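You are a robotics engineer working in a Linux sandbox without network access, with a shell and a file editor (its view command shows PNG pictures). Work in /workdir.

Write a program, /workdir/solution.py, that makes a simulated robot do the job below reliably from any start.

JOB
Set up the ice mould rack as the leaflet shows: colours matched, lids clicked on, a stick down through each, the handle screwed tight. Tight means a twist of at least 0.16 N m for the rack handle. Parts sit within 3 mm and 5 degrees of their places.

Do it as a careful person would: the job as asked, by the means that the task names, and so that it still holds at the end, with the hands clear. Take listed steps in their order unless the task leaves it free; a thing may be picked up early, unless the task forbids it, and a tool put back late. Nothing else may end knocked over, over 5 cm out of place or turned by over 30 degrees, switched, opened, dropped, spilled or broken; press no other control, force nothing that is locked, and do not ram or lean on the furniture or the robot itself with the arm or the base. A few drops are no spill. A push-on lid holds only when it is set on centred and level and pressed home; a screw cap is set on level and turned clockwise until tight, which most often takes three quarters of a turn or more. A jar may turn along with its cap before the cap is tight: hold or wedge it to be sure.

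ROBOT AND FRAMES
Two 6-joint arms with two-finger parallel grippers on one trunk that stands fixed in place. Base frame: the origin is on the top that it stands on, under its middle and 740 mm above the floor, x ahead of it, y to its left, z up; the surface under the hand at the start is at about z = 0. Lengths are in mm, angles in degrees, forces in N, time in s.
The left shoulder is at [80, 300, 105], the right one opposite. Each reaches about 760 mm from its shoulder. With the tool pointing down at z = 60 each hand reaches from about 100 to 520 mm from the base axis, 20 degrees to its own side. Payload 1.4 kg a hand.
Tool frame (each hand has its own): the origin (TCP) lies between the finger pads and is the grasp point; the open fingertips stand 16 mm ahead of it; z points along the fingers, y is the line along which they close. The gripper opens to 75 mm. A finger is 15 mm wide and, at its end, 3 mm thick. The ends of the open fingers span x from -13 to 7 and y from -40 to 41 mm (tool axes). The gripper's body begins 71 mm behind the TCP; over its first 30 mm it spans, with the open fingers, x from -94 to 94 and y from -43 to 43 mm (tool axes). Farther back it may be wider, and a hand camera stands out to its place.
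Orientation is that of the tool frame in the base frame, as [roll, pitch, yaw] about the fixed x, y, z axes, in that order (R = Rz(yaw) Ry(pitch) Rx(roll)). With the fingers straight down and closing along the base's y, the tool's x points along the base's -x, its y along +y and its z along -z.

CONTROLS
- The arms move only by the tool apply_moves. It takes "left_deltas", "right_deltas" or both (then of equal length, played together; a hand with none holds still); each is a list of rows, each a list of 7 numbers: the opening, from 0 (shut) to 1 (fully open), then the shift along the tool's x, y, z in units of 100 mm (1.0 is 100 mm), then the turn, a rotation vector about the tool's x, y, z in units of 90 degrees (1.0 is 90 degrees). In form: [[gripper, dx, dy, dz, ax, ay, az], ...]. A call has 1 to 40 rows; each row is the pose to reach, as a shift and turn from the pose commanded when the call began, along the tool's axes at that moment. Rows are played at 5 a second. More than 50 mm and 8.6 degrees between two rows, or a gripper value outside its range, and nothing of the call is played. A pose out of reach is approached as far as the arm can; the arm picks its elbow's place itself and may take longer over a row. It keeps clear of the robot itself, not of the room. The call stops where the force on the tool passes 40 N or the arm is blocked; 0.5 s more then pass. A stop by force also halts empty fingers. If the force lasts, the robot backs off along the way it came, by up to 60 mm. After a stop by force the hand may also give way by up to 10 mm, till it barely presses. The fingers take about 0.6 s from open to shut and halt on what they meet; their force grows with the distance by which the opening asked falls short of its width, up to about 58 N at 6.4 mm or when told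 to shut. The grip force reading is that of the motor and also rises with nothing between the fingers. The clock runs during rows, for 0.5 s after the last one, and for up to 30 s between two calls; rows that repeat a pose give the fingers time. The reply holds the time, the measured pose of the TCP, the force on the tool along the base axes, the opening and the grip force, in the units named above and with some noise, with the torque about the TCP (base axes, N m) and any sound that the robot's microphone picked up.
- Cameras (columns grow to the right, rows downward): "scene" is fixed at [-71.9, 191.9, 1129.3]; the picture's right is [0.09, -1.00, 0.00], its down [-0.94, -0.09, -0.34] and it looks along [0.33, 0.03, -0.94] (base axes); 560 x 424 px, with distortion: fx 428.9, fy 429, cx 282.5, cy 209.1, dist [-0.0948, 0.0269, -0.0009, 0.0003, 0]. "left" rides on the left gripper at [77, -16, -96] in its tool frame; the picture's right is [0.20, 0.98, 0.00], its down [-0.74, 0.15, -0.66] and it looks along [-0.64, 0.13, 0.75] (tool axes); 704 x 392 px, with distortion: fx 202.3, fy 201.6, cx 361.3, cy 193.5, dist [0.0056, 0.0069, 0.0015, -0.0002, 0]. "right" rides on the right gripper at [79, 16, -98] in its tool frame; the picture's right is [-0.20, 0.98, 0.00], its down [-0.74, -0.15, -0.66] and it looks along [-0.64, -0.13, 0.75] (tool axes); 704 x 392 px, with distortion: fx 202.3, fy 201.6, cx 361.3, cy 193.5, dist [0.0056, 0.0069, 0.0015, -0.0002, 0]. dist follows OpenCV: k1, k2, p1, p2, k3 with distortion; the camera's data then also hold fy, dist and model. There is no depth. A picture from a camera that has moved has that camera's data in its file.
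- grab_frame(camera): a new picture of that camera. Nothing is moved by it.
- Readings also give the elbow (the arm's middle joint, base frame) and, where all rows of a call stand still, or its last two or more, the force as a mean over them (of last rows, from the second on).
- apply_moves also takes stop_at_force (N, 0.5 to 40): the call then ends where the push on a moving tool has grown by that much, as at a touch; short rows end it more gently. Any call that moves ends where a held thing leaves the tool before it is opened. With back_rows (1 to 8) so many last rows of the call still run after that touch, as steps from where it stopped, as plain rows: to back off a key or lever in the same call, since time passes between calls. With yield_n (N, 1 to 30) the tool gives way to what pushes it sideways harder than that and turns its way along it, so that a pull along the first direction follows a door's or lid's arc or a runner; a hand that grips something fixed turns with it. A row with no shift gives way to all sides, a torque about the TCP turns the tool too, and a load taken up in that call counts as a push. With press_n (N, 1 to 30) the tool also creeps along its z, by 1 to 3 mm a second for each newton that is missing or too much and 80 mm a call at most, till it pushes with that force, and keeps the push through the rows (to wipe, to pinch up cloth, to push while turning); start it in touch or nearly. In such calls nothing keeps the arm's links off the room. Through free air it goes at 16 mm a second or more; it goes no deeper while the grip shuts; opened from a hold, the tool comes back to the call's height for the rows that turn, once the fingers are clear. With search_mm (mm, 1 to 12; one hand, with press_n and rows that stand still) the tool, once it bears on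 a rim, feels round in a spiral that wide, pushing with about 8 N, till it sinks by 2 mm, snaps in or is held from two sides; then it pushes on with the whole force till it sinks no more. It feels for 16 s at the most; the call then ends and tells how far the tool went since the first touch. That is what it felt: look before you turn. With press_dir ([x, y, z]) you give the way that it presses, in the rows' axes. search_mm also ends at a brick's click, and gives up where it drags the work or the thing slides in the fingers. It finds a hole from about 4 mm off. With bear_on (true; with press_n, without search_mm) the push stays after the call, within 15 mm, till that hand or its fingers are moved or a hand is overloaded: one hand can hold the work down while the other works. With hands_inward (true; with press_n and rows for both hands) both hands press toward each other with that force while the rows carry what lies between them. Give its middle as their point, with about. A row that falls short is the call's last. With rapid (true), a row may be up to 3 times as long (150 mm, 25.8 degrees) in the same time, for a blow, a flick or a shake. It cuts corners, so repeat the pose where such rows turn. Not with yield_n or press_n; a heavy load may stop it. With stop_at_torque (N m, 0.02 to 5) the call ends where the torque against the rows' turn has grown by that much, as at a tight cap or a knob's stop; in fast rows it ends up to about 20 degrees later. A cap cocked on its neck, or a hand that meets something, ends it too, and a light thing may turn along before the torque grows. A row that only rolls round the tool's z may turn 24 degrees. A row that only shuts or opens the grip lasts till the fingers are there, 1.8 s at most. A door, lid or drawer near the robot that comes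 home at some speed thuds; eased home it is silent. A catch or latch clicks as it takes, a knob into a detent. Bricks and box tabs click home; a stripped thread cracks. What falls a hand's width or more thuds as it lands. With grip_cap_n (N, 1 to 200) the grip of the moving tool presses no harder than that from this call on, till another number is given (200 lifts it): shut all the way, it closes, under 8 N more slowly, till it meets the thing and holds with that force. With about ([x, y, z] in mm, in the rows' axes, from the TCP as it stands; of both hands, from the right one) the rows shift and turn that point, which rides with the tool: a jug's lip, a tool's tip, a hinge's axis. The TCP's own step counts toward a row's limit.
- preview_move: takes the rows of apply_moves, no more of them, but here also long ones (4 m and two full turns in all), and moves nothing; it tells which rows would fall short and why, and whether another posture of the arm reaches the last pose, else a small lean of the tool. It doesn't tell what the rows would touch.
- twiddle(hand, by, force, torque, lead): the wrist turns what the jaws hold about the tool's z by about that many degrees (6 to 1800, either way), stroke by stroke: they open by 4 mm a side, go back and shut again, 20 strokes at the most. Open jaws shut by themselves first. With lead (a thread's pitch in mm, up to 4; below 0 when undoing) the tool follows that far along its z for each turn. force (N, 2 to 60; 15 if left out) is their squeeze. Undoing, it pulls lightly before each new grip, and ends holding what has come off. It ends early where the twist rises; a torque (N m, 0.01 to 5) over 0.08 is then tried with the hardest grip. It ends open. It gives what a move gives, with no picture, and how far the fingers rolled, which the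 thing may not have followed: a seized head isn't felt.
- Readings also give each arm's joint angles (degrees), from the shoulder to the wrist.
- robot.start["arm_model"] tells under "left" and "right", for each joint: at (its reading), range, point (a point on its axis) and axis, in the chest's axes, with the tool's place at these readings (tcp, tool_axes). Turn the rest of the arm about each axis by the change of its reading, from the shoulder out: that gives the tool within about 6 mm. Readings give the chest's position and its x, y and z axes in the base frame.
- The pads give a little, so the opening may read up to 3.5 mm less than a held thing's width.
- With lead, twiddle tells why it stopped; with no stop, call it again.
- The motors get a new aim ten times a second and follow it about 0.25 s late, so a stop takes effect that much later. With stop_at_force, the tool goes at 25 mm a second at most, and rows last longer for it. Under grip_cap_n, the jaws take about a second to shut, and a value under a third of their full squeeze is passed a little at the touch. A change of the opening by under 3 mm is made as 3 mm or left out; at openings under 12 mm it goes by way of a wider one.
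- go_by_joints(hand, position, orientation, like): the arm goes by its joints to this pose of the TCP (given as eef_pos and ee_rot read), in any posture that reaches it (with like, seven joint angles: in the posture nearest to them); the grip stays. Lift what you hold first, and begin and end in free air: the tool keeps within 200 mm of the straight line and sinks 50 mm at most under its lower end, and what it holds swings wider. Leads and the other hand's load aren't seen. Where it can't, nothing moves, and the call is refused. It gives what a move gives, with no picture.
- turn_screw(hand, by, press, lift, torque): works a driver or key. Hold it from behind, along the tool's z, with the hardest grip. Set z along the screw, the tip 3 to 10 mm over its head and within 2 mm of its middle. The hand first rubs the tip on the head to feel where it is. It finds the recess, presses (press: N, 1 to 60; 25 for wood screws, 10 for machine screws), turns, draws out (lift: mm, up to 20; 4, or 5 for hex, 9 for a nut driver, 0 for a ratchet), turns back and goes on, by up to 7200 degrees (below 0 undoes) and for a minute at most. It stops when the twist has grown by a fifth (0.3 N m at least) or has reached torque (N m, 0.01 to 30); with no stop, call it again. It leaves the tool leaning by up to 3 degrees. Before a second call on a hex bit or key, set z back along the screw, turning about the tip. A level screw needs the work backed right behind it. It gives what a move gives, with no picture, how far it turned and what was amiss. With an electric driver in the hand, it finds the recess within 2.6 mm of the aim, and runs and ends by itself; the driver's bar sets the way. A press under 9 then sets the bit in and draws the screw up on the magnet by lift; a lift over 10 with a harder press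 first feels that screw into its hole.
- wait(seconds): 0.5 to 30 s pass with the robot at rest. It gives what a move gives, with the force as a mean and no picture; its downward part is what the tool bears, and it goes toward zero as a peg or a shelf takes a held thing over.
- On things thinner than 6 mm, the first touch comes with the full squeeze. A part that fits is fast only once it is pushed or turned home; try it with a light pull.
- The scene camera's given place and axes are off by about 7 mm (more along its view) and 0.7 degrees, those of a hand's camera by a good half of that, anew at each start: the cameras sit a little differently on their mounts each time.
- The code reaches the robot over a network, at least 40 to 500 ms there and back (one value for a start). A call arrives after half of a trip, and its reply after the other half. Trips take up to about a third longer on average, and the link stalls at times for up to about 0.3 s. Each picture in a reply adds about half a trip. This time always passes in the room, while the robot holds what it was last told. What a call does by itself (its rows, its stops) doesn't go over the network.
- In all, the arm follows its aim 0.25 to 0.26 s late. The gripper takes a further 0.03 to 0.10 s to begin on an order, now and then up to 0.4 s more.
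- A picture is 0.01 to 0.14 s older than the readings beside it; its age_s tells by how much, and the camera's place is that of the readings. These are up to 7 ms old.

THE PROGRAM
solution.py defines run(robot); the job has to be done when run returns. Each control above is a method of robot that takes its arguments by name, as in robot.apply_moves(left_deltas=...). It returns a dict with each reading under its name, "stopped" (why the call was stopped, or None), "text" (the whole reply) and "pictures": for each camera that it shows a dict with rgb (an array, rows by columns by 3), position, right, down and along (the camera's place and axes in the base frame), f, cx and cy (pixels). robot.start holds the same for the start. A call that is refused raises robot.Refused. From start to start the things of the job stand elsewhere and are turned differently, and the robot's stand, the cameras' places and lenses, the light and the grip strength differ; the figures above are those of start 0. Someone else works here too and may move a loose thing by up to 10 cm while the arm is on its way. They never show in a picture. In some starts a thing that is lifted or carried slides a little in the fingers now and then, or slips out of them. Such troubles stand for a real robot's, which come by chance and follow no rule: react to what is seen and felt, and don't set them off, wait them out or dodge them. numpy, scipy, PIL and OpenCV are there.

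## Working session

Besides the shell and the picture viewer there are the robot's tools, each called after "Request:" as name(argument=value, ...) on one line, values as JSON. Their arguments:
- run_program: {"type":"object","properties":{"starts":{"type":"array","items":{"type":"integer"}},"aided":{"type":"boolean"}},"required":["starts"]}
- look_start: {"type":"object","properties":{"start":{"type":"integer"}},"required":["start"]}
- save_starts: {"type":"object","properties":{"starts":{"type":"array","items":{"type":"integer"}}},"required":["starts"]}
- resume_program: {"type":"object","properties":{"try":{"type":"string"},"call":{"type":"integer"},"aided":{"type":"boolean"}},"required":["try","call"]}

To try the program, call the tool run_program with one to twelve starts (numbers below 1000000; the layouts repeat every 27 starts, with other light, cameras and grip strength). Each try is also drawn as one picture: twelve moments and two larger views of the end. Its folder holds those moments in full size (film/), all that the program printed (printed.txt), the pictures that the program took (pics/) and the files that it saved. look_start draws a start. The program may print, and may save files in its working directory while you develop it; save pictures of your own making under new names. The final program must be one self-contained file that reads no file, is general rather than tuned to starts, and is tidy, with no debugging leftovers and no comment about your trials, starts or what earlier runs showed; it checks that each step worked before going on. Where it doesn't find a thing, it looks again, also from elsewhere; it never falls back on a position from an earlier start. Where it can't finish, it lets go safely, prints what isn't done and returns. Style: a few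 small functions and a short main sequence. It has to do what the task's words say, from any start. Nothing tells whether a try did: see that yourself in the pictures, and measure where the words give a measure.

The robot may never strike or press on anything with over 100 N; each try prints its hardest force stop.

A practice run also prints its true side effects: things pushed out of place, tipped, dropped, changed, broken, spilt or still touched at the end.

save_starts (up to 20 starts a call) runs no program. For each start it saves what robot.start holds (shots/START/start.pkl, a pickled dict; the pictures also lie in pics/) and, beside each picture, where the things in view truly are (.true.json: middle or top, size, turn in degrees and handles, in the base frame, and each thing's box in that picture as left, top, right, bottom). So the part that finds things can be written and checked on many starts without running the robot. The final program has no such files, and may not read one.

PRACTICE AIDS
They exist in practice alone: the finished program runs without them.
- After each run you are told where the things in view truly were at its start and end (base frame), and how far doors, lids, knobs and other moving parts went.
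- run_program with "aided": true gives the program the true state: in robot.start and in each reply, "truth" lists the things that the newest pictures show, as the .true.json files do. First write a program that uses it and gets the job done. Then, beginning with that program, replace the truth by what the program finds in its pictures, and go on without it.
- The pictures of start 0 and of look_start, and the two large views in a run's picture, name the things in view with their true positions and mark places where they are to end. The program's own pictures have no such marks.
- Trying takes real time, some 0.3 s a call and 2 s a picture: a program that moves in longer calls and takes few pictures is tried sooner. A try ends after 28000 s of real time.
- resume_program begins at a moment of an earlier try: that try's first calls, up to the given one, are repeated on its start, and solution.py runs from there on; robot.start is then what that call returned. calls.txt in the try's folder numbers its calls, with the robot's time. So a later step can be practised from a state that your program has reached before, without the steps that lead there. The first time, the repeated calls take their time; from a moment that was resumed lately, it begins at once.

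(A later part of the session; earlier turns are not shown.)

```bash
cd /workdir/dev; cat src/d_arm.py src/e_plan.py
```

```text
# ---------------------------------------------------------------- moving

class Trouble(Exception):
    """A step has not worked."""


def steps(start, end, mm, degrees):
    """Joint angles from start (left out) to end, so close together that the tool moves by this much at most."""
    tools = forward(0, np.linspace(start, end, 9))
    shifts = np.linalg.norm(np.diff(tools[:, :3, 3], axis=0), axis=1)
    turns = np.degrees(np.linalg.norm(np.diff(tools[:, :3, :3], axis=0), axis=(1, 2))) / 2 ** 0.5
    return np.linspace(start, end, 2 + int(8 * max(shifts.max() / mm, turns.max() / degrees)))[1:]


def along(points, mm, degrees):
    return np.vstack([steps(start, end, mm, degrees) for start, end in zip(points, points[1:])])


class Arm(ArmModel):
    """One arm with its hand. Poses are true ones; joint angles are those that are read."""

    PLAY = np.array([0.2, 0.48, 0.4, 0.28, 0.28, 0.25])  # how far friction keeps each joint behind its aim

    def __init__(self, robot, hand):
        self.robot, self.hand, self.side = robot, hand, 1 if hand == "left" else -1
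        start = self.read_pose(robot.start)
        super().__init__((60, 300 * self.side, 105), start, inv(start) @ camera_pose(robot.start["pictures"][hand]))
        self.read(robot.start)
        self.aim, self.trust, self.opening = self.q.copy(), np.ones(6), 75.0
        self.wood = np.ones(1)  # how warm the table has looked to its camera
        self.held = self.grip = None  # the part in the fingers, and its pose in the tool's axes

    def read_pose(self, reply):
        roll, pitch, yaw = reply[self.hand + "_ee_rot"]
        return pose(spin(Z, yaw) @ spin(Y, pitch) @ spin(X, roll), reply[self.hand + "_eef_pos"])

    def read(self, reply):
        self.reply, self.q = reply, inverse(self.base, self.read_pose(reply))
        self.width, self.force = reply[self.hand + "_grip_width"], np.array(reply[self.hand + "_wrist_force"])

    @property
    def tool(self):
        return self.tool_at(self.q)

    def look(self):
        return View(self.robot.grab_frame(camera=self.hand)["pictures"][self.hand], self)

    def send(self, aims, **options):
        """Plays rows that take the joints' aims through these angles. Tells why they were cut short, if they were."""
        for first in range(0, len(aims), 40):
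            rows = [[self.opening / 75, *gap(forward(0, self.aim), T) / np.repeat([100, 90], 3)] for T in forward(0, aims[first:first + 40])]
            self.read(self.robot.apply_moves(**{self.hand + "_deltas": np.array(rows).tolist()}, **options))
            self.aim = aims[first:first + 40][-1].copy()
            if self.reply["stopped"] or "short" in self.reply["text"]:
                self.aim, self.trust = self.q.copy(), np.zeros(6)
                return self.reply["stopped"] or "out of reach"
        return None

    def follow(self, path, mm=40, free=True, **options):
        """Takes the joints through these angles, with their aims leading by the play."""
        lead, aims = np.clip(self.aim - self.q, -self.PLAY, self.PLAY), [self.aim]
        for last, q in zip([self.q, *path], path):
            lead = np.clip(lead + 8 * (q - last), -self.PLAY, self.PLAY)
            aims.append(q + lead)
        before = self.q
        stopped = self.send(along(aims, mm, 7.5), **options)
        if free and not stopped:
            settled = (abs(self.q - before) > 2) & (abs(lead) == self.PLAY)
            self.aim -= settled * (1 - 0.8 * self.trust) * (self.aim - self.q - lead)
            self.trust[settled] = 1
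        return stopped

    def straight(self, T, mm=12, **options):
        """Takes the tool along a straight line to T."""
        step = gap(self.tool, T)
        count = 1 + int(max(np.linalg.norm(step[:3]) / mm, np.linalg.norm(step[3:]) / 6))
        path = self.joints_for(np.array([nudged(self.tool, step * part) for part in np.linspace(0, 1, count + 1)[1:]]))
        if slack(path).min() < -1:
            raise Trouble("the way is out of reach")
        return self.follow(path, **options)

    def settle(self, T, point=(0, 0, 0), within=1.0):
        """Corrects the joints till this point of the tool is where T has it."""
        goal = self.joints_for(T)
        for attempt in range(6):
            if np.linalg.norm(apply(self.tool, point) - apply(T, point)) < within * (1 + attempt / 8) and abs(goal - self.q).max() < 0.6:
                break
            beyond = np.where(abs(goal - self.q) > 0.1, goal + 0.8 * self.PLAY * np.sign(goal - self.q), self.q)
            self.send(along([self.aim, beyond, beyond, goal], 40, 7.5))
            self.aim += 0.5 * (self.q - goal)

    def fingers(self, opening, force=None):
        """Opens the fingers to this width, or shuts them with this force."""
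        self.opening = float(opening)
        self.send(np.tile(self.aim, (1 if force is None else 3, 1)), **({} if force is None else {"grip_cap_n": force}))

    def balls(self, q, opening, carried=None):
        """The hand, the forearm and what is carried, as rows of balls for each set of joint angles."""
        joints, tool = chain(self.foot(), q + self.errors[:6])
        finger = FINGER + (0, opening / 2, 0, 0)
        hand = [CAMERA * (1, -self.side, 1, 1), BODY, finger, finger * (1, -1, 1, 1)] + ([] if carried is None else [carried])
        links = np.stack([joints[n] + (joints[n + 1] - joints[n]) * part for n, part in ((2, 0.5), (2, 0), (1, 0.75), (1, 0.5), (1, 0.25), (1, 0))], -2)
        return np.concatenate([moved_balls(tool, np.vstack(hand)), np.insert(links, 3, 45, -1)], -2)

    def own_room(self, q, balls):
        """About how far the hand keeps from where the robot stops it short of the arm's own base and upper arm."""
        shoulder, elbow = chain(self.foot(), q + self.errors[:6])[0][:2, ..., None, :]
        centres, radii = balls[..., :-6, :3], balls[..., :-6, 3]
        offset, axis = centres - shoulder, unit(elbow - shoulder)
        upper = np.linalg.norm(offset - axis * np.clip((offset * axis).sum(-1, keepdims=True), 0, UPPER), axis=-1)
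        base = np.linalg.norm(centres - np.clip(centres, (*self.base[:2], 0), (*self.base[:2], 70)), axis=-1)
        camera = np.arange(radii.shape[-1]) < len(CAMERA)
        return (np.minimum(upper - np.where(camera, 24, 45), base - np.where(camera, 56, 70)) - radii).min(-1)

    def room(self, q, obstacles, opening, carried=None):
        balls = self.balls(q, opening, carried)
        return np.minimum(obstacles.clearance(balls), 6 + self.own_room(q, balls) / 2)

    def solids(self):
        """The arm as the other one has to mind it."""
        joints, tool = chain(self.foot(), self.q + self.errors[:6])
        links = [link_solid(start, end, 48) for start, end in zip(joints, joints[1:])]
        base = [(shift(*self.base[:2], 0), solid) for solid in ((0, 0, 52, 52, 0, 70), (0, 0, 46, 46, 70, 150))]
        return links + base + [(tool, (85, 35, 25, 25, -200, -55)), (tool, (30, 40, 25, 5, -55, 18))]

    def over(self, azimuth, radius, z, tilt=0.0, roll=0.0, side=0.0):
        """A tool pose, told from the arm's own base."""
        return pose(leaning(azimuth, tilt, roll, side), (*self.base[:2], z) + spin(Z, azimuth) @ (radius * X))

    def ways_out(self, q):
        """Postures that lift the hand from q, the nearest first."""
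        T, azimuth = self.tool_at(q), q[0]
        high = np.r_[q[0], self.joints_for(self.over(azimuth, 290, 235, 24))[1:5], q[5]]
        lifted = [shift(T[:3, 3] + up * Z - back * T[:3, 2]) @ pose(spin(spin(Z, azimuth) @ Y, -lean) @ T[:3, :3])
                  for up, back in ((25, 0), (0, 35), (55, 0), (20, 60), (90, 0), (130, 0)) for lean in (0, 12, 24)]
        ways = np.vstack([self.joints_for(np.array(lifted)), [(q + high) / 2, high]])
        ways = ways[slack(ways) > 1.5]
        return [[]] + [[way] for way in ways] + [[way, high] for way in ways[:-2:2]]

    def route(self, goal, obstacles):
        """Joint angles to pass on a way to the goal that keeps clear of the obstacles, or None."""
        carried = None if self.held is None else moved_balls(self.grip, self.held.balls)
        opening, known = self.width if self.held else max(self.width, self.opening), {}
        ends = np.array([self.q, goal])
        rooms, places = self.room(ends, obstacles, opening, carried), forward(0, ends)[:, :3, 3]

        def clear(start, end):
            if (key := (*start, *end)) not in known:
                q = steps(start, end, 14, 6)
                away = np.linalg.norm(forward(0, q)[:, None, :3, 3] - places, axis=-1)
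                needed = np.minimum((np.minimum(rooms, 6) - 1.5 + 0.08 * away).min(1), 14)
                known[key] = all((self.room(q[n::3], obstacles, opening, carried) >= needed[n::3]).all() for n in range(min(3, len(q))))
            return known[key]
        routes = [[self.q, *out, *back[::-1], goal] for out in self.ways_out(self.q) for back in self.ways_out(goal)]
        for points in sorted(routes, key=lambda points: np.linalg.norm(np.diff(points, axis=0) * (1, 1, 1, 0.7, 0.7, 0.4), axis=1).sum() + 3 * len(points)):
            legs = list(zip(points, points[1:]))
            if all(known.get((*start, *end), True) for start, end in legs) and all(clear(*leg) for leg in [legs[0], *legs[:0:-1]]):
                return points[1:]
        return None

    def travel(self, T, obstacles):
        """Takes the tool to T through free air."""
        goal = self.joints_for(T)
        points = self.route(goal, obstacles) if slack(goal) > 0 else None
        if points is None:
            raise Trouble("there is no clear way")
        path = np.vstack([np.r_[steps(start, end, 30, 6.5), [end]] for start, end in zip([self.q, *points], points)])
        if self.follow(path) or abs(self.q - goal).max() > 3:
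            raise Trouble("the arm did not get there")


# ---------------------------------------------------------------- choosing grips

class Grasp:
    """A way to hold a part: the tool's pose in the part's axes, which may be turned about the part's upright."""

    def __init__(self, tool, turns, width, opening, cost=0.0):
        self.turns, self.width, self.opening, self.cost = turns, width, opening, cost
        self.tools = pose(spin(Z, np.array(turns))) @ tool


def pinch(height, depth, lean, turn=0):
    """A tool pose that has this point of a part's upright so deep between the fingers, which lean about their closing line."""
    return pose(spin(Z, turn) @ spin(Y, lean) @ DOWN, height * Z) @ shift(0, 0, -depth)


ANY_WAY, EITHER_WAY = np.arange(0, 360, 11.25), (0, 180)


def accesses(arm, grasps, place, rise, obstacles):
    """For each grasp of a part at this place: the cost of its best tool pose that can also rise so far, and that pose."""
    which = np.concatenate([[n] * len(grasp.tools) for n, grasp in enumerate(grasps)])
    tools = place @ np.concatenate([grasp.tools for grasp in grasps])
    q = arm.joints_for(pose(p=np.outer((0, 0.5, 1), rise * Z))[:, None] @ tools)
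    spare, room = slack(q).min(0), np.full(len(tools), -1.0)
    for opening in {grasp.opening for grasp in grasps}:
        some = (spare > 2) & np.array([grasps[n].opening == opening for n in which])
        if some.any():
            room[some] = arm.room(q[:, some], obstacles, opening).min(0)
    q = np.nan_to_num(q[0])
    cost = 4 * ramp(room, 12, 1.5) ** 2 + 2 * ramp(spare, 8, 2) + ramp(q[:, 2], 50, 10) + abs(q[:, 4:]).sum(1) / 200
    cost[room < 1.5] = np.inf
    best = [np.flatnonzero(which == n)[cost[which == n].argmin()] for n in range(len(grasps))]
    return cost[best] + [grasp.cost / 2 for grasp in grasps], tools[best]


def viewpoint(arm, point, R, obstacles, distance=85):
    """A free tool pose, turned about like R, that has a point well in the camera's view ahead of the fingers."""
    azimuth = heading(point - arm.base)
    roll = wrap(heading(R[:, 1]) - azimuth - 90)
    turns = np.array([spin(spin(Z, azimuth) @ Y, -lean) @ R for lean in (0, 10, 20)]
                     + [leaning(azimuth, tilt, part * np.clip(roll, -105, 105)) for part in (1, 0.5, 0) for tilt in (0, 10, 20, 30, 40, 50)])
    tools = np.concatenate([pose(turns, point - turns @ (0.15 * ahead, 0, ahead)) for ahead in (distance, 0.75 * distance, 1.5 * distance)])
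    q = arm.joints_for(tools)
    good = np.flatnonzero(slack(q) > 3)
    if len(good):
        cost = 8 * ramp(arm.room(q[good], obstacles, arm.opening), 16, 0) + 3 * ramp(tools[good, 2, 3], 100, 60) + good / 20
        if cost.min() < 8:
            return tools[good[cost.argmin()]]
    raise Trouble("there is no place to look from")
```

```bash
cd /workdir/dev; cat src/f_things.py src/g_find.py
```

```text
# ---------------------------------------------------------------- the things of the job

BOARD = 8.0  # the thickness of the boards on the table


class Thing:
    """Something whose shape is known. Its own origin is the middle of its foot, and z runs up through it."""

    centre, fewest = 0.0, 20  # the height of its middle; the fewest points of its edges that show it well

    def __init__(self, place, colour=None):
        self.place, self.colour = place, colour
        self.hole = None  # where in the rack it has been put
        self.others = None  # the obstacles that may hide it

    def __str__(self):
        return COLOURS[self.colour] + type(self).__name__.lower()

    @classmethod
    def lying(cls, colour, middle, yaw=0.0, tilt=0.0):
        """One that has its middle here and leans by tilt toward yaw."""
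        return cls(pose(spin(Z, yaw) @ spin(Y, tilt), middle) @ shift(0, 0, -cls.centre), colour)

    @property
    def middle(self):
        return apply(self.place, self.centre * Z)

    @property
    def tilt(self):
        return tilt_of(self.place)

    def solids(self):
        return [(self.place, solid) for solid in self.bulk]

    def hidden(self, view, points):
        return np.zeros(len(points), bool) if self.others is None else self.others.hide(points, view.eye)

    def marks(self, view, place, reach):
        """Marks on its edges if it had this pose, and how many points of these are in view."""
        marks, step = (np.concatenate(column) for column in zip(*self.edges(view, place, reach)))
        step[self.hidden(view, apply(place, marks[:, :3]))] = np.nan
        return marks[step > 9], np.isfinite(step).sum()

    def refit(self, views, spread=None, reaches=(8, 5, 3, 2), pivot=None):
        """Moves its edges onto those in the pictures. The spread is for a shift and a turn in the pivot's axes."""
        pivot = shift(self.middle) if pivot is None else pivot
        x, relative = np.zeros(6), inv(pivot) @ self.place
        for reach in reaches:
            marks = [(view, found) for view in views if len(found := self.marks(view, self.place, reach)[0]) >= 4]
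            if marks:
                x = solve(lambda x: np.concatenate([misses(view, found, nudged(pivot, x) @ relative) for view, found in marks]),
                          self.freedom() if spread is None else spread, reach / 2, x, 2)
                self.place = nudged(pivot, x) @ relative

    def agreement(self, view):
        """The share of its visible edges that the picture has, when it may be shifted a little."""
        marks, count = self.marks(view, self.place, 3)
        off = misses(view, marks, self.place) - grid(*[np.arange(-2, 2.1, 0.5)] * 2).reshape(-1, 2) @ marks[:, 5:].T
        return ramp(abs(off) - 0.3 * view.scale(self.middle), 1.3, 0.5).sum(1).max() / max(count, self.fewest)

    def likeness(self, views):
        """How well the pictures that show its place agree that it is there, from 0 to 1; None if none does."""
        scores = [ramp(colouring, 0, 0.7) * self.agreement(view) for view in views if (colouring := self.colouring(view)) is not None]
        return np.mean(sorted(scores)[len(scores) // 3:]) if scores else None

    def silhouette(self, view, place, count):
        """The outlines of its convex pieces, without what lies within another piece."""
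        pieces = [outline(view, place, corners, count // (3 if n else 1)) for n, corners in enumerate(self.pieces)]
        points, uv, normal = (np.vstack(column) for column in zip(*pieces))
        keep = np.ones(len(uv), bool)
        for _, rim, out in pieces:
            if len(rim) and len(pieces) > 1:
                keep &= (uv @ out.T - (rim * out).sum(1)).max(1) > -0.5
        return points[keep], uv[keep], normal[keep]

    def tinted(self, view):
        return lambda rgb: np.dstack([rgb, 120 * view.tint(rgb, self.colour)])


class Plastic(Thing):
    """A mould or a lid."""

    def edges(self, view, place, reach):
        """Steps along its silhouette, except where the rack has the same colour behind it, and along its rim."""
        points, uv, normal = self.silhouette(view, place, 64)
        marks, step = edge_marks(view, points, uv, normal, reach, self.tinted(view) if reach > 2 else None)
        if self.hole is not None:
            step[view.tint(view.colours(uv + normal * (reach + 1)), self.colour) > 0.4] = np.nan
        yield marks, step
        radius, height, sign = self.rim
        eye = unit(apply(inv(place), view.eye) - height * Z)
        points, uv, normal = outline(view, place, circle(radius, height, 64), 48)
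        keep = (eye[2] > 0.25) & ((points @ unit(eye * (1, 1, 0)) > 0.3 * radius) | (sign < 0 and reach <= 3))
        marks, step = edge_marks(view, points[keep], uv[keep], normal[keep], reach, brightness, sign)
        yield marks, 1.7 * step

    def colouring(self, view):
        """How much more its inside has its colour than its surroundings do; None if too little of it is in view."""
        points, uv, normal = outline(view, self.place, self.pieces[0][::2], 24)
        seen = ~self.hidden(view, apply(self.place, points))
        if seen.sum() < 8:
            return None
        inward = (uv[seen].mean(0) - uv[seen]) * np.array([0.2, 0.55])[:, None, None]
        *inside, around = view.tint(view.colours(uv[seen] + np.r_[inward, [normal[seen] * (1.5 + 2 * view.scale(self.middle))]]), self.colour)
        if np.isfinite(inside).sum() < 16:
            return None
        return np.nanmean(inside) - (self.hole is None) * np.nansum(around) / max(np.isfinite(around).sum(), 1)


class Mould(Plastic):
    centre, rim, seat = 37.0, (22.7, 70, -1), 6.0
    pieces = [np.r_[circle(17.5, 0, 64), circle(24.5, 70, 64)]]
    bulk = [(0, 0, 17.5, 24.5, 0, 70)]
    balls = beads((0, 0, 14, 22), (0, 0, 58, 28), count=2)
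    grasps = ([Grasp(pinch(62, 6, lean), ANY_WAY, 48, 66, abs(lean) / 15) for lean in range(-60, 61, 12)]
              + [Grasp(pinch(50, 10, side * lean), ANY_WAY, 45, 66, lean / 15) for lean in (72, 85, 100, 115) for side in (-1, 1)])

    def freedom(self):
        return [20, 20, 4, 0.3, 0.3, 0.01] if self.tilt < 10 else [20, 20, 4, 6, 6, 12]


class Lid(Plastic):
    """A plug, a disc over it, and on that a boss with a funnel to the slot, which lies along x."""

    centre, rim, seat, height = 12.0, (27.5, 14, 1), 68.5, 25.0
    pieces = [drum(27.5, 8, 14), box((-10.5, -5.7, 14), (10.5, 5.7, height))]
    bulk = [(0, 0, 27.5, 27.5, 3, 13), (10, 5.5, 0, 0, 13, height)]
    balls = np.c_[circle(21, 8, 10), np.full(10, 9)]
    grasps = [Grasp(pinch(15 + abs(lean) / 10, 16, lean, turn), EITHER_WAY, width, width + 20, abs(lean) / 10 + turn / 60)
              for lean in range(-40, 31, 10) for turn, width in ((0, 11.5), (90, 21))]

    def freedom(self):
        return [20, 20, 4, 4, 4, 0.01]

    def slot(self, views, turns=range(0, 180, 5), reach=3.0):
        """Its pose, turned and shifted so that the boss's top is brighter than the funnel and the surroundings."""
        def frame(half_length, half_width, z):
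            return np.r_[grid(np.linspace(-half_length, half_length, 7), (-half_width, half_width), [z]).reshape(-1, 3),
                         grid((-half_length, half_length), (-half_width / 3, half_width / 3), [z]).reshape(-1, 3)]
        zones = np.r_[frame(5, 0.7, self.height - 2), frame(9, 4.6, self.height), frame(12.2, 7.4, self.height)]
        weights = np.repeat([-1, 1.6, -0.6], len(zones) // 3)
        places = self.place @ pose(spin(Z, np.array(turns))[:, None], grid(*[np.linspace(-reach, reach, 9)] * 2, [0]).reshape(-1, 3))
        scores = [np.nan_to_num(np.log(brightness(view.at(apply(places, zones))) + 10) @ weights) for view in views]
        turn = sum(score.max(1) for score in scores).argmax()
        return places[turn, scores[0][turn].argmax()]


class Stick(Thing):
    """Its width lies along x."""

    centre, fewest, seat, length = 57.0, 6, 9.0, 114.0
    spine = np.outer(np.arange(5, 111, 3), Z)
    bulk = [(5, 1, 0, 0, 0, length)]
    balls = beads((0, 0, 4, 6), (0, 0, 110, 6), count=10)
    grasps = [Grasp(pinch(height, 8, lean), EITHER_WAY, 2, 18, abs(lean) / 20 + abs(height - 60) / 20)
              for lean in range(-50, 51, 10) for height in (42, 50, 60, 75, 90)]

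    def edges(self, view, place, reach):
        """The strip along its middle line, and steps at its two ends."""
        points, uv, normal = line(view, place, self.spine, Z)
        half = sum(abs(((view.project(apply(place, points + side)) - uv) * normal).sum(1, keepdims=True)) for side in (5 * X, Y))
        yield edge_marks(view, points, uv, normal, reach, half=np.maximum(half, 1.2))
        points, uv, normal = line(view, place, np.repeat([0 * Z, self.length * Z], 3, 0), Z)
        yield edge_marks(view, points, uv, normal[:, ::-1] * (1, -1), reach)

    def colouring(self, view):
        points = apply(self.place, self.spine)
        pale = view.tint(view.at(points[~self.hidden(view, points)]), PALE)
        return np.nanmean(pale) if np.isfinite(pale).sum() >= 4 else None


class Handle(Thing):
    """A steel socket, a rod and a black knob, which counts as its middle."""

    centre, seat = 105.0, 50.0
    pieces = [drum(16, 94, 116), drum(6.5, 0, 19), drum(4, 19, 94)]
    bulk = [(0, 0, 7, 5, 0, 94), (0, 0, 16, 16, 94, 116)]
    balls = np.r_[beads((0, 0, 6, 9), (0, 0, 88, 7), count=7), [(0, 0, centre, 19)]]
    grasps = [Grasp(pinch(105, 8, lean), ANY_WAY, 31, 52, abs(lean) / 15) for lean in (-30, -40, -50, -60, -70, -80, -88, -105, 50, 70, 88, 105)]

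    def freedom(self):
        return [20, 20, 4, 3, 3, 12]

    def edges(self, view, place, reach):
        yield edge_marks(view, *self.silhouette(view, place, 60), reach, self.tinted(view))

    @staticmethod
    def rod_scores(view, places):
        """For each of these poses, how much of the rod is grey with wood to both sides of it; NaN if it is out of view."""
        axis = apply(places, np.outer(np.arange(5, 88, 6), Z))
        aside = 11 * unit(np.cross(axis - view.eye, places[..., None, :3, 2]))
        scores = greyness(view.at(axis)) * np.sqrt(view.woodiness(view.at(axis - aside)) * view.woodiness(view.at(axis + aside)))
        seen = np.isfinite(scores).sum(-1)
        return np.where(seen > 7, np.nansum(scores, -1) / np.maximum(seen, 1), np.nan)

    def colouring(self, view):
        score = self.rod_scores(view, self.place) * greyness(view.at(self.middle + circle(7, n=6))).mean()
        return score if np.isfinite(score) else None


class Holder(Thing):
    """The block in which the sticks stand in a row along x, on a board."""

    centre, pitch = 70.0, 36.0
    bulk = [(112, 14, 0, 0, -BOARD, 30)]

    def __init__(self, place):
        super().__init__(place, PALE)
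        self.slots = list(np.arange(-2.5, 3) * self.pitch)  # where sticks are left

    def sticks(self, place=None):
        return [Stick((self.place if place is None else place) @ shift(slot * X), PALE) for slot in self.slots]

    def freedom(self):
        return [8, 8, 2, 0.01, 0.01, 3]

    def edges(self, view, place, reach):
        for slot, stick in zip(self.slots, self.sticks(place)):
            for marks, step in stick.edges(view, stick.place, reach):
                yield marks + np.r_[slot, np.zeros(6)], np.where(marks[:, 2] > 34, step, np.nan)

    def colouring(self, view):
        each = [colouring for stick in self.sticks() if (colouring := stick.colouring(view)) is not None]
        return np.mean(each) if each else None


class Rack(Thing):
    """Its y runs from the green holes to the purple ones."""

    centre, fewest, stud_top = 48.0, 60, 62.0
    holes = np.array([[x, y, 48.0] for y in (76, 0, -76) for x in (46, -46)])
    hole_colours = np.repeat([PURPLE, ORANGE, GREEN], 2)
    bulk = [(83, 118, 0, 0, 0, centre), (0, 0, 8, 5, centre, stud_top)]

    def freedom(self):
        return [20, 20, 20, 5, 5, 5]

    def edges(self, view, place, reach):
        """Steps in colourfulness at both edges of the rings round its holes."""
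        for hole, colour in zip(self.holes, self.hole_colours):
            for radius, side in ((30.7, 1), (23.2, -1)):
                points, uv, normal = outline(view, place, hole + circle(radius, n=96))
                marks, step = edge_marks(view, points, uv, normal * side, reach, chroma, 1)
                yield marks, step * (hue(view.colours(marks[:, 3:5] - 1.5 * marks[:, 5:]), colour) > 0.5)


# ---------------------------------------------------------------- finding things

def search_rack(view, tops):
    """The likeliest rack pose in a picture and its score; tops is the height of what each hole holds, or 0."""
    cell = 4
    radius = np.hypot(*np.mgrid[-11:12, -11:12]) * cell
    table = grid(range(20, 620, cell), range(-420, 580, cell), [0])[:, :, 0]
    above = {z: view.at(table + (z or Rack.centre) * Z) for z in {0, *tops}}
    bare = np.array([(0, 38, 0), (0, -38, 0), (0, 105, 0), (0, -105, 0), (74, 38, 0), (74, -38, 0), (-74, 38, 0), (-74, -38, 0)])

    def match(z, colour):
        inside, around = (radius <= 27, radius > 33) if z else ((radius >= 22) & (radius <= 32), radius > 38)
        found = np.float32(np.nan_to_num(view.tint(above[z], colour) if z else hue(above[z], colour)))
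        return cv2.GaussianBlur(cv2.filter2D(found, -1, inside / inside.sum() - around / around.sum()), (0, 0), 1)

    maps = [match(z, colour) for z, colour in zip(tops, Rack.hole_colours)]
    maps += [cv2.GaussianBlur(np.nan_to_num(2 * greyness(above[0]) - 1), (0, 0), 1.5)] * len(bare)
    best = (-9, None)
    for yaw in range(-45, 46, 3):
        steps = np.round(apply(level_pose(0, 0, yaw), np.r_[Rack.holes, bare])[:, :2] / cell).astype(int)
        each = np.array([np.roll(found, -step, (0, 1)) for found, step in zip(maps, steps)])
        score = each[:6].mean(0) + np.maximum(each[0:6:2], each[1:6:2]).min(0) + 0.4 * each[6:].mean(0)
        at = np.unravel_index(score.argmax(), score.shape)
        best = max(best, (score[at], level_pose(*table[at][:2], yaw)), key=lambda found: found[0])
    return best


def sight_rack(view, place, slop):
    """The empty rack's pose as one picture shows it when the camera's aim may be off by slop degrees, or None."""
    probes = np.array([Rack.holes[:, None] + circle(radius, n=20) for radius in (27, 34, 18)]).reshape(-1, 3)
    for step, count in ((1.2, int(slop / 1.2)), (0.4, 2)):
        turns = [rot([a * step, b * step, 0]) for a in range(-count, count + 1) for b in range(-count, count + 1)]
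        places = view.camera @ pose(turns) @ inv(view.camera) @ place
        seen = view.at(apply(places, probes)).reshape(len(places), 3, 3, -1, 3)
        place = places[(sum(np.nansum(hue(seen[:, :, colour], colour), -1) for colour in range(3)) @ [1, -0.5, -0.5]).argmax()]
    rack = Rack(place)
    rack.refit([view], reaches=(6, 5, 4, 3, 2, 2))
    marks = rack.marks(view, rack.place, 2)[0]
    marks = marks[abs(misses(view, marks, rack.place)) < 0.8]
    return rack.place if len(marks) > 130 and len(np.unique(np.round(marks[:, 1] / 76))) == 3 else None


def search_holder(views, slots):
    """The likeliest pose of the holder that has sticks at these slots: pale strips that stand out from what is behind them."""
    cell = 3
    table = grid(range(150, 560, cell), range(-500, 500, cell), [0])[:, :, 0]
    votes, seen = np.zeros((2, *table.shape[:2]))
    for view in views:
        near = np.linalg.norm(table - view.eye, axis=-1) < 520
        aside = 9 * unit(np.cross(table[near] - view.eye, Z))
        for z in (75, 95, 112):
            middle, *flanks = (view.at(table[near] + z * Z + side * aside) for side in (0, -1, 1))
            contrast = np.min([np.linalg.norm(middle - flank, axis=-1) for flank in flanks], 0)
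            votes[near] += np.nan_to_num(view.tint(middle, PALE) * ramp(contrast, 10, 40))
            seen[near] += np.isfinite(contrast)
    votes = cv2.GaussianBlur(votes / (seen + 6), (0, 0), 0.7)
    best = (-1, None)
    for yaw in range(50, 131):
        steps = np.round(np.outer(slots, spin(Z, yaw)[:2, 0]) / cell).astype(int)
        score = sum(np.roll(votes, -step, (0, 1)) for step in steps) * (1 - abs(yaw - 90) / 1000)
        at = np.unravel_index(score.argmax(), score.shape)
        best = max(best, (score[at], level_pose(*table[at][:2], yaw, BOARD)), key=lambda found: found[0])
    return best[1]


def blobs(view, colour):
    """Patches as big as a part of this colour (for steel, as the handle's knob): middle, spot on the table, and share of wood round each."""
    rgb = view.colours()
    mask = np.uint8(view.tint(rgb, colour) > 0.5)
    if colour == STEEL:
        mask = cv2.morphologyEx(mask * (brightness(rgb) < 0.6 * np.nanmedian(brightness(rgb))), cv2.MORPH_CLOSE, np.ones((5, 5)))
        mask = cv2.morphologyEx(mask, cv2.MORPH_OPEN, np.ones((5, 5)))
    _, _, stats, centres = cv2.connectedComponentsWithStats(mask, connectivity=4)
    low, high = (250, 4000) if colour == STEEL else (400, 12000)
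    for centre, (_, _, width, height, area) in zip(centres[1:], stats[1:]):
        spot = view.on_level(centre, 25) if area > 50 else 9999 * X
        if -120 < spot[0] < 660 and abs(spot[1]) < 820 and low < area / view.scale(spot) ** 2 < high:
            around = view.woodiness(view.colours(centre + circle(0.6, n=24)[:, :2] * (width + 8, height + 8)))
            yield centre, spot, np.nansum(around) / max(np.isfinite(around).sum(), 8)


def guesses(view, colour, centre, floor):
    """The parts and poses that might explain a blob, on a floor of this height."""
    if colour == STEEL:
        knob = view.on_level(centre, floor + 15)
        handles = [Handle.lying(STEEL, knob, yaw, 88) for yaw in range(0, 360, 3)]
        return [handles[np.nan_to_num(Handle.rod_scores(view, np.array([handle.place for handle in handles]))).argmax()]]
    poses = [(Lid, 12, 0, 0), (Mould, 37, 0, 0)] + [(Mould, 21, yaw, 85) for yaw in range(0, 360, 30)]
    poses += [(Mould, 32, yaw, 55) for yaw in range(0, 360, 60)]
    return [kind.lying(colour, view.on_level(centre, floor + z), yaw, tilt) for kind, z, yaw, tilt in poses]


def nearest_views(views, point, count):
    showing = [view for view in views if np.isfinite(view.at(point + circle(22, n=6))[:, 0]).sum() >= 4]
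    return sorted(showing, key=lambda view: np.linalg.norm(view.eye - point))[:count]


def explain(views, view, parts, others):
    """Those of the guesses that look best in one picture, fitted to the nearest ones, each with its score."""
    ranked = sorted(((part.colouring(view) or 0, n) for n, part in enumerate(parts)), reverse=True)
    for part in [parts[n] for rank, (colouring, n) in enumerate(ranked) if colouring > 0.3 and (rank < 2 or parts[n].tilt < 1)]:
        near, part.others = nearest_views(views, part.middle, 4), others
        if np.median([part.colouring(other) or 0 for other in near + [view]]) > 0.15:
            part.refit(near)
            yield part.likeness(near) or 0, part


def find_parts(views, colours, others, wanted):
    """The moulds, lids and handles of these colours that the pictures show on the table at wanted spots, the surest first."""
    found = []
    for colour in colours:
        seen = [(view, centre, spot) for view in views for centre, spot, wood in blobs(view, colour) if wood > 0.25 and wanted(spot)]
        for view, centre, spot in sorted(seen, key=lambda blob: np.linalg.norm(blob[0].eye - blob[2])):
            sure = [part.middle for score, part in found if part.colour == colour and score > 0.7]
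            if not any(np.linalg.norm(view.project(point) - centre) < 22 * view.scale(spot) for point in sure):
                found += explain(views, view, guesses(view, colour, centre, BOARD / 2), others)
    kept = []
    for score, part in sorted(found, key=lambda one: -one[0]):
        if score > 0.3 and 2 < part.middle[2] < 55 and all(np.linalg.norm((part.middle - other.middle)[:2]) > 38 for other in kept):
            part.score = score
            kept.append(part)
    return kept
```

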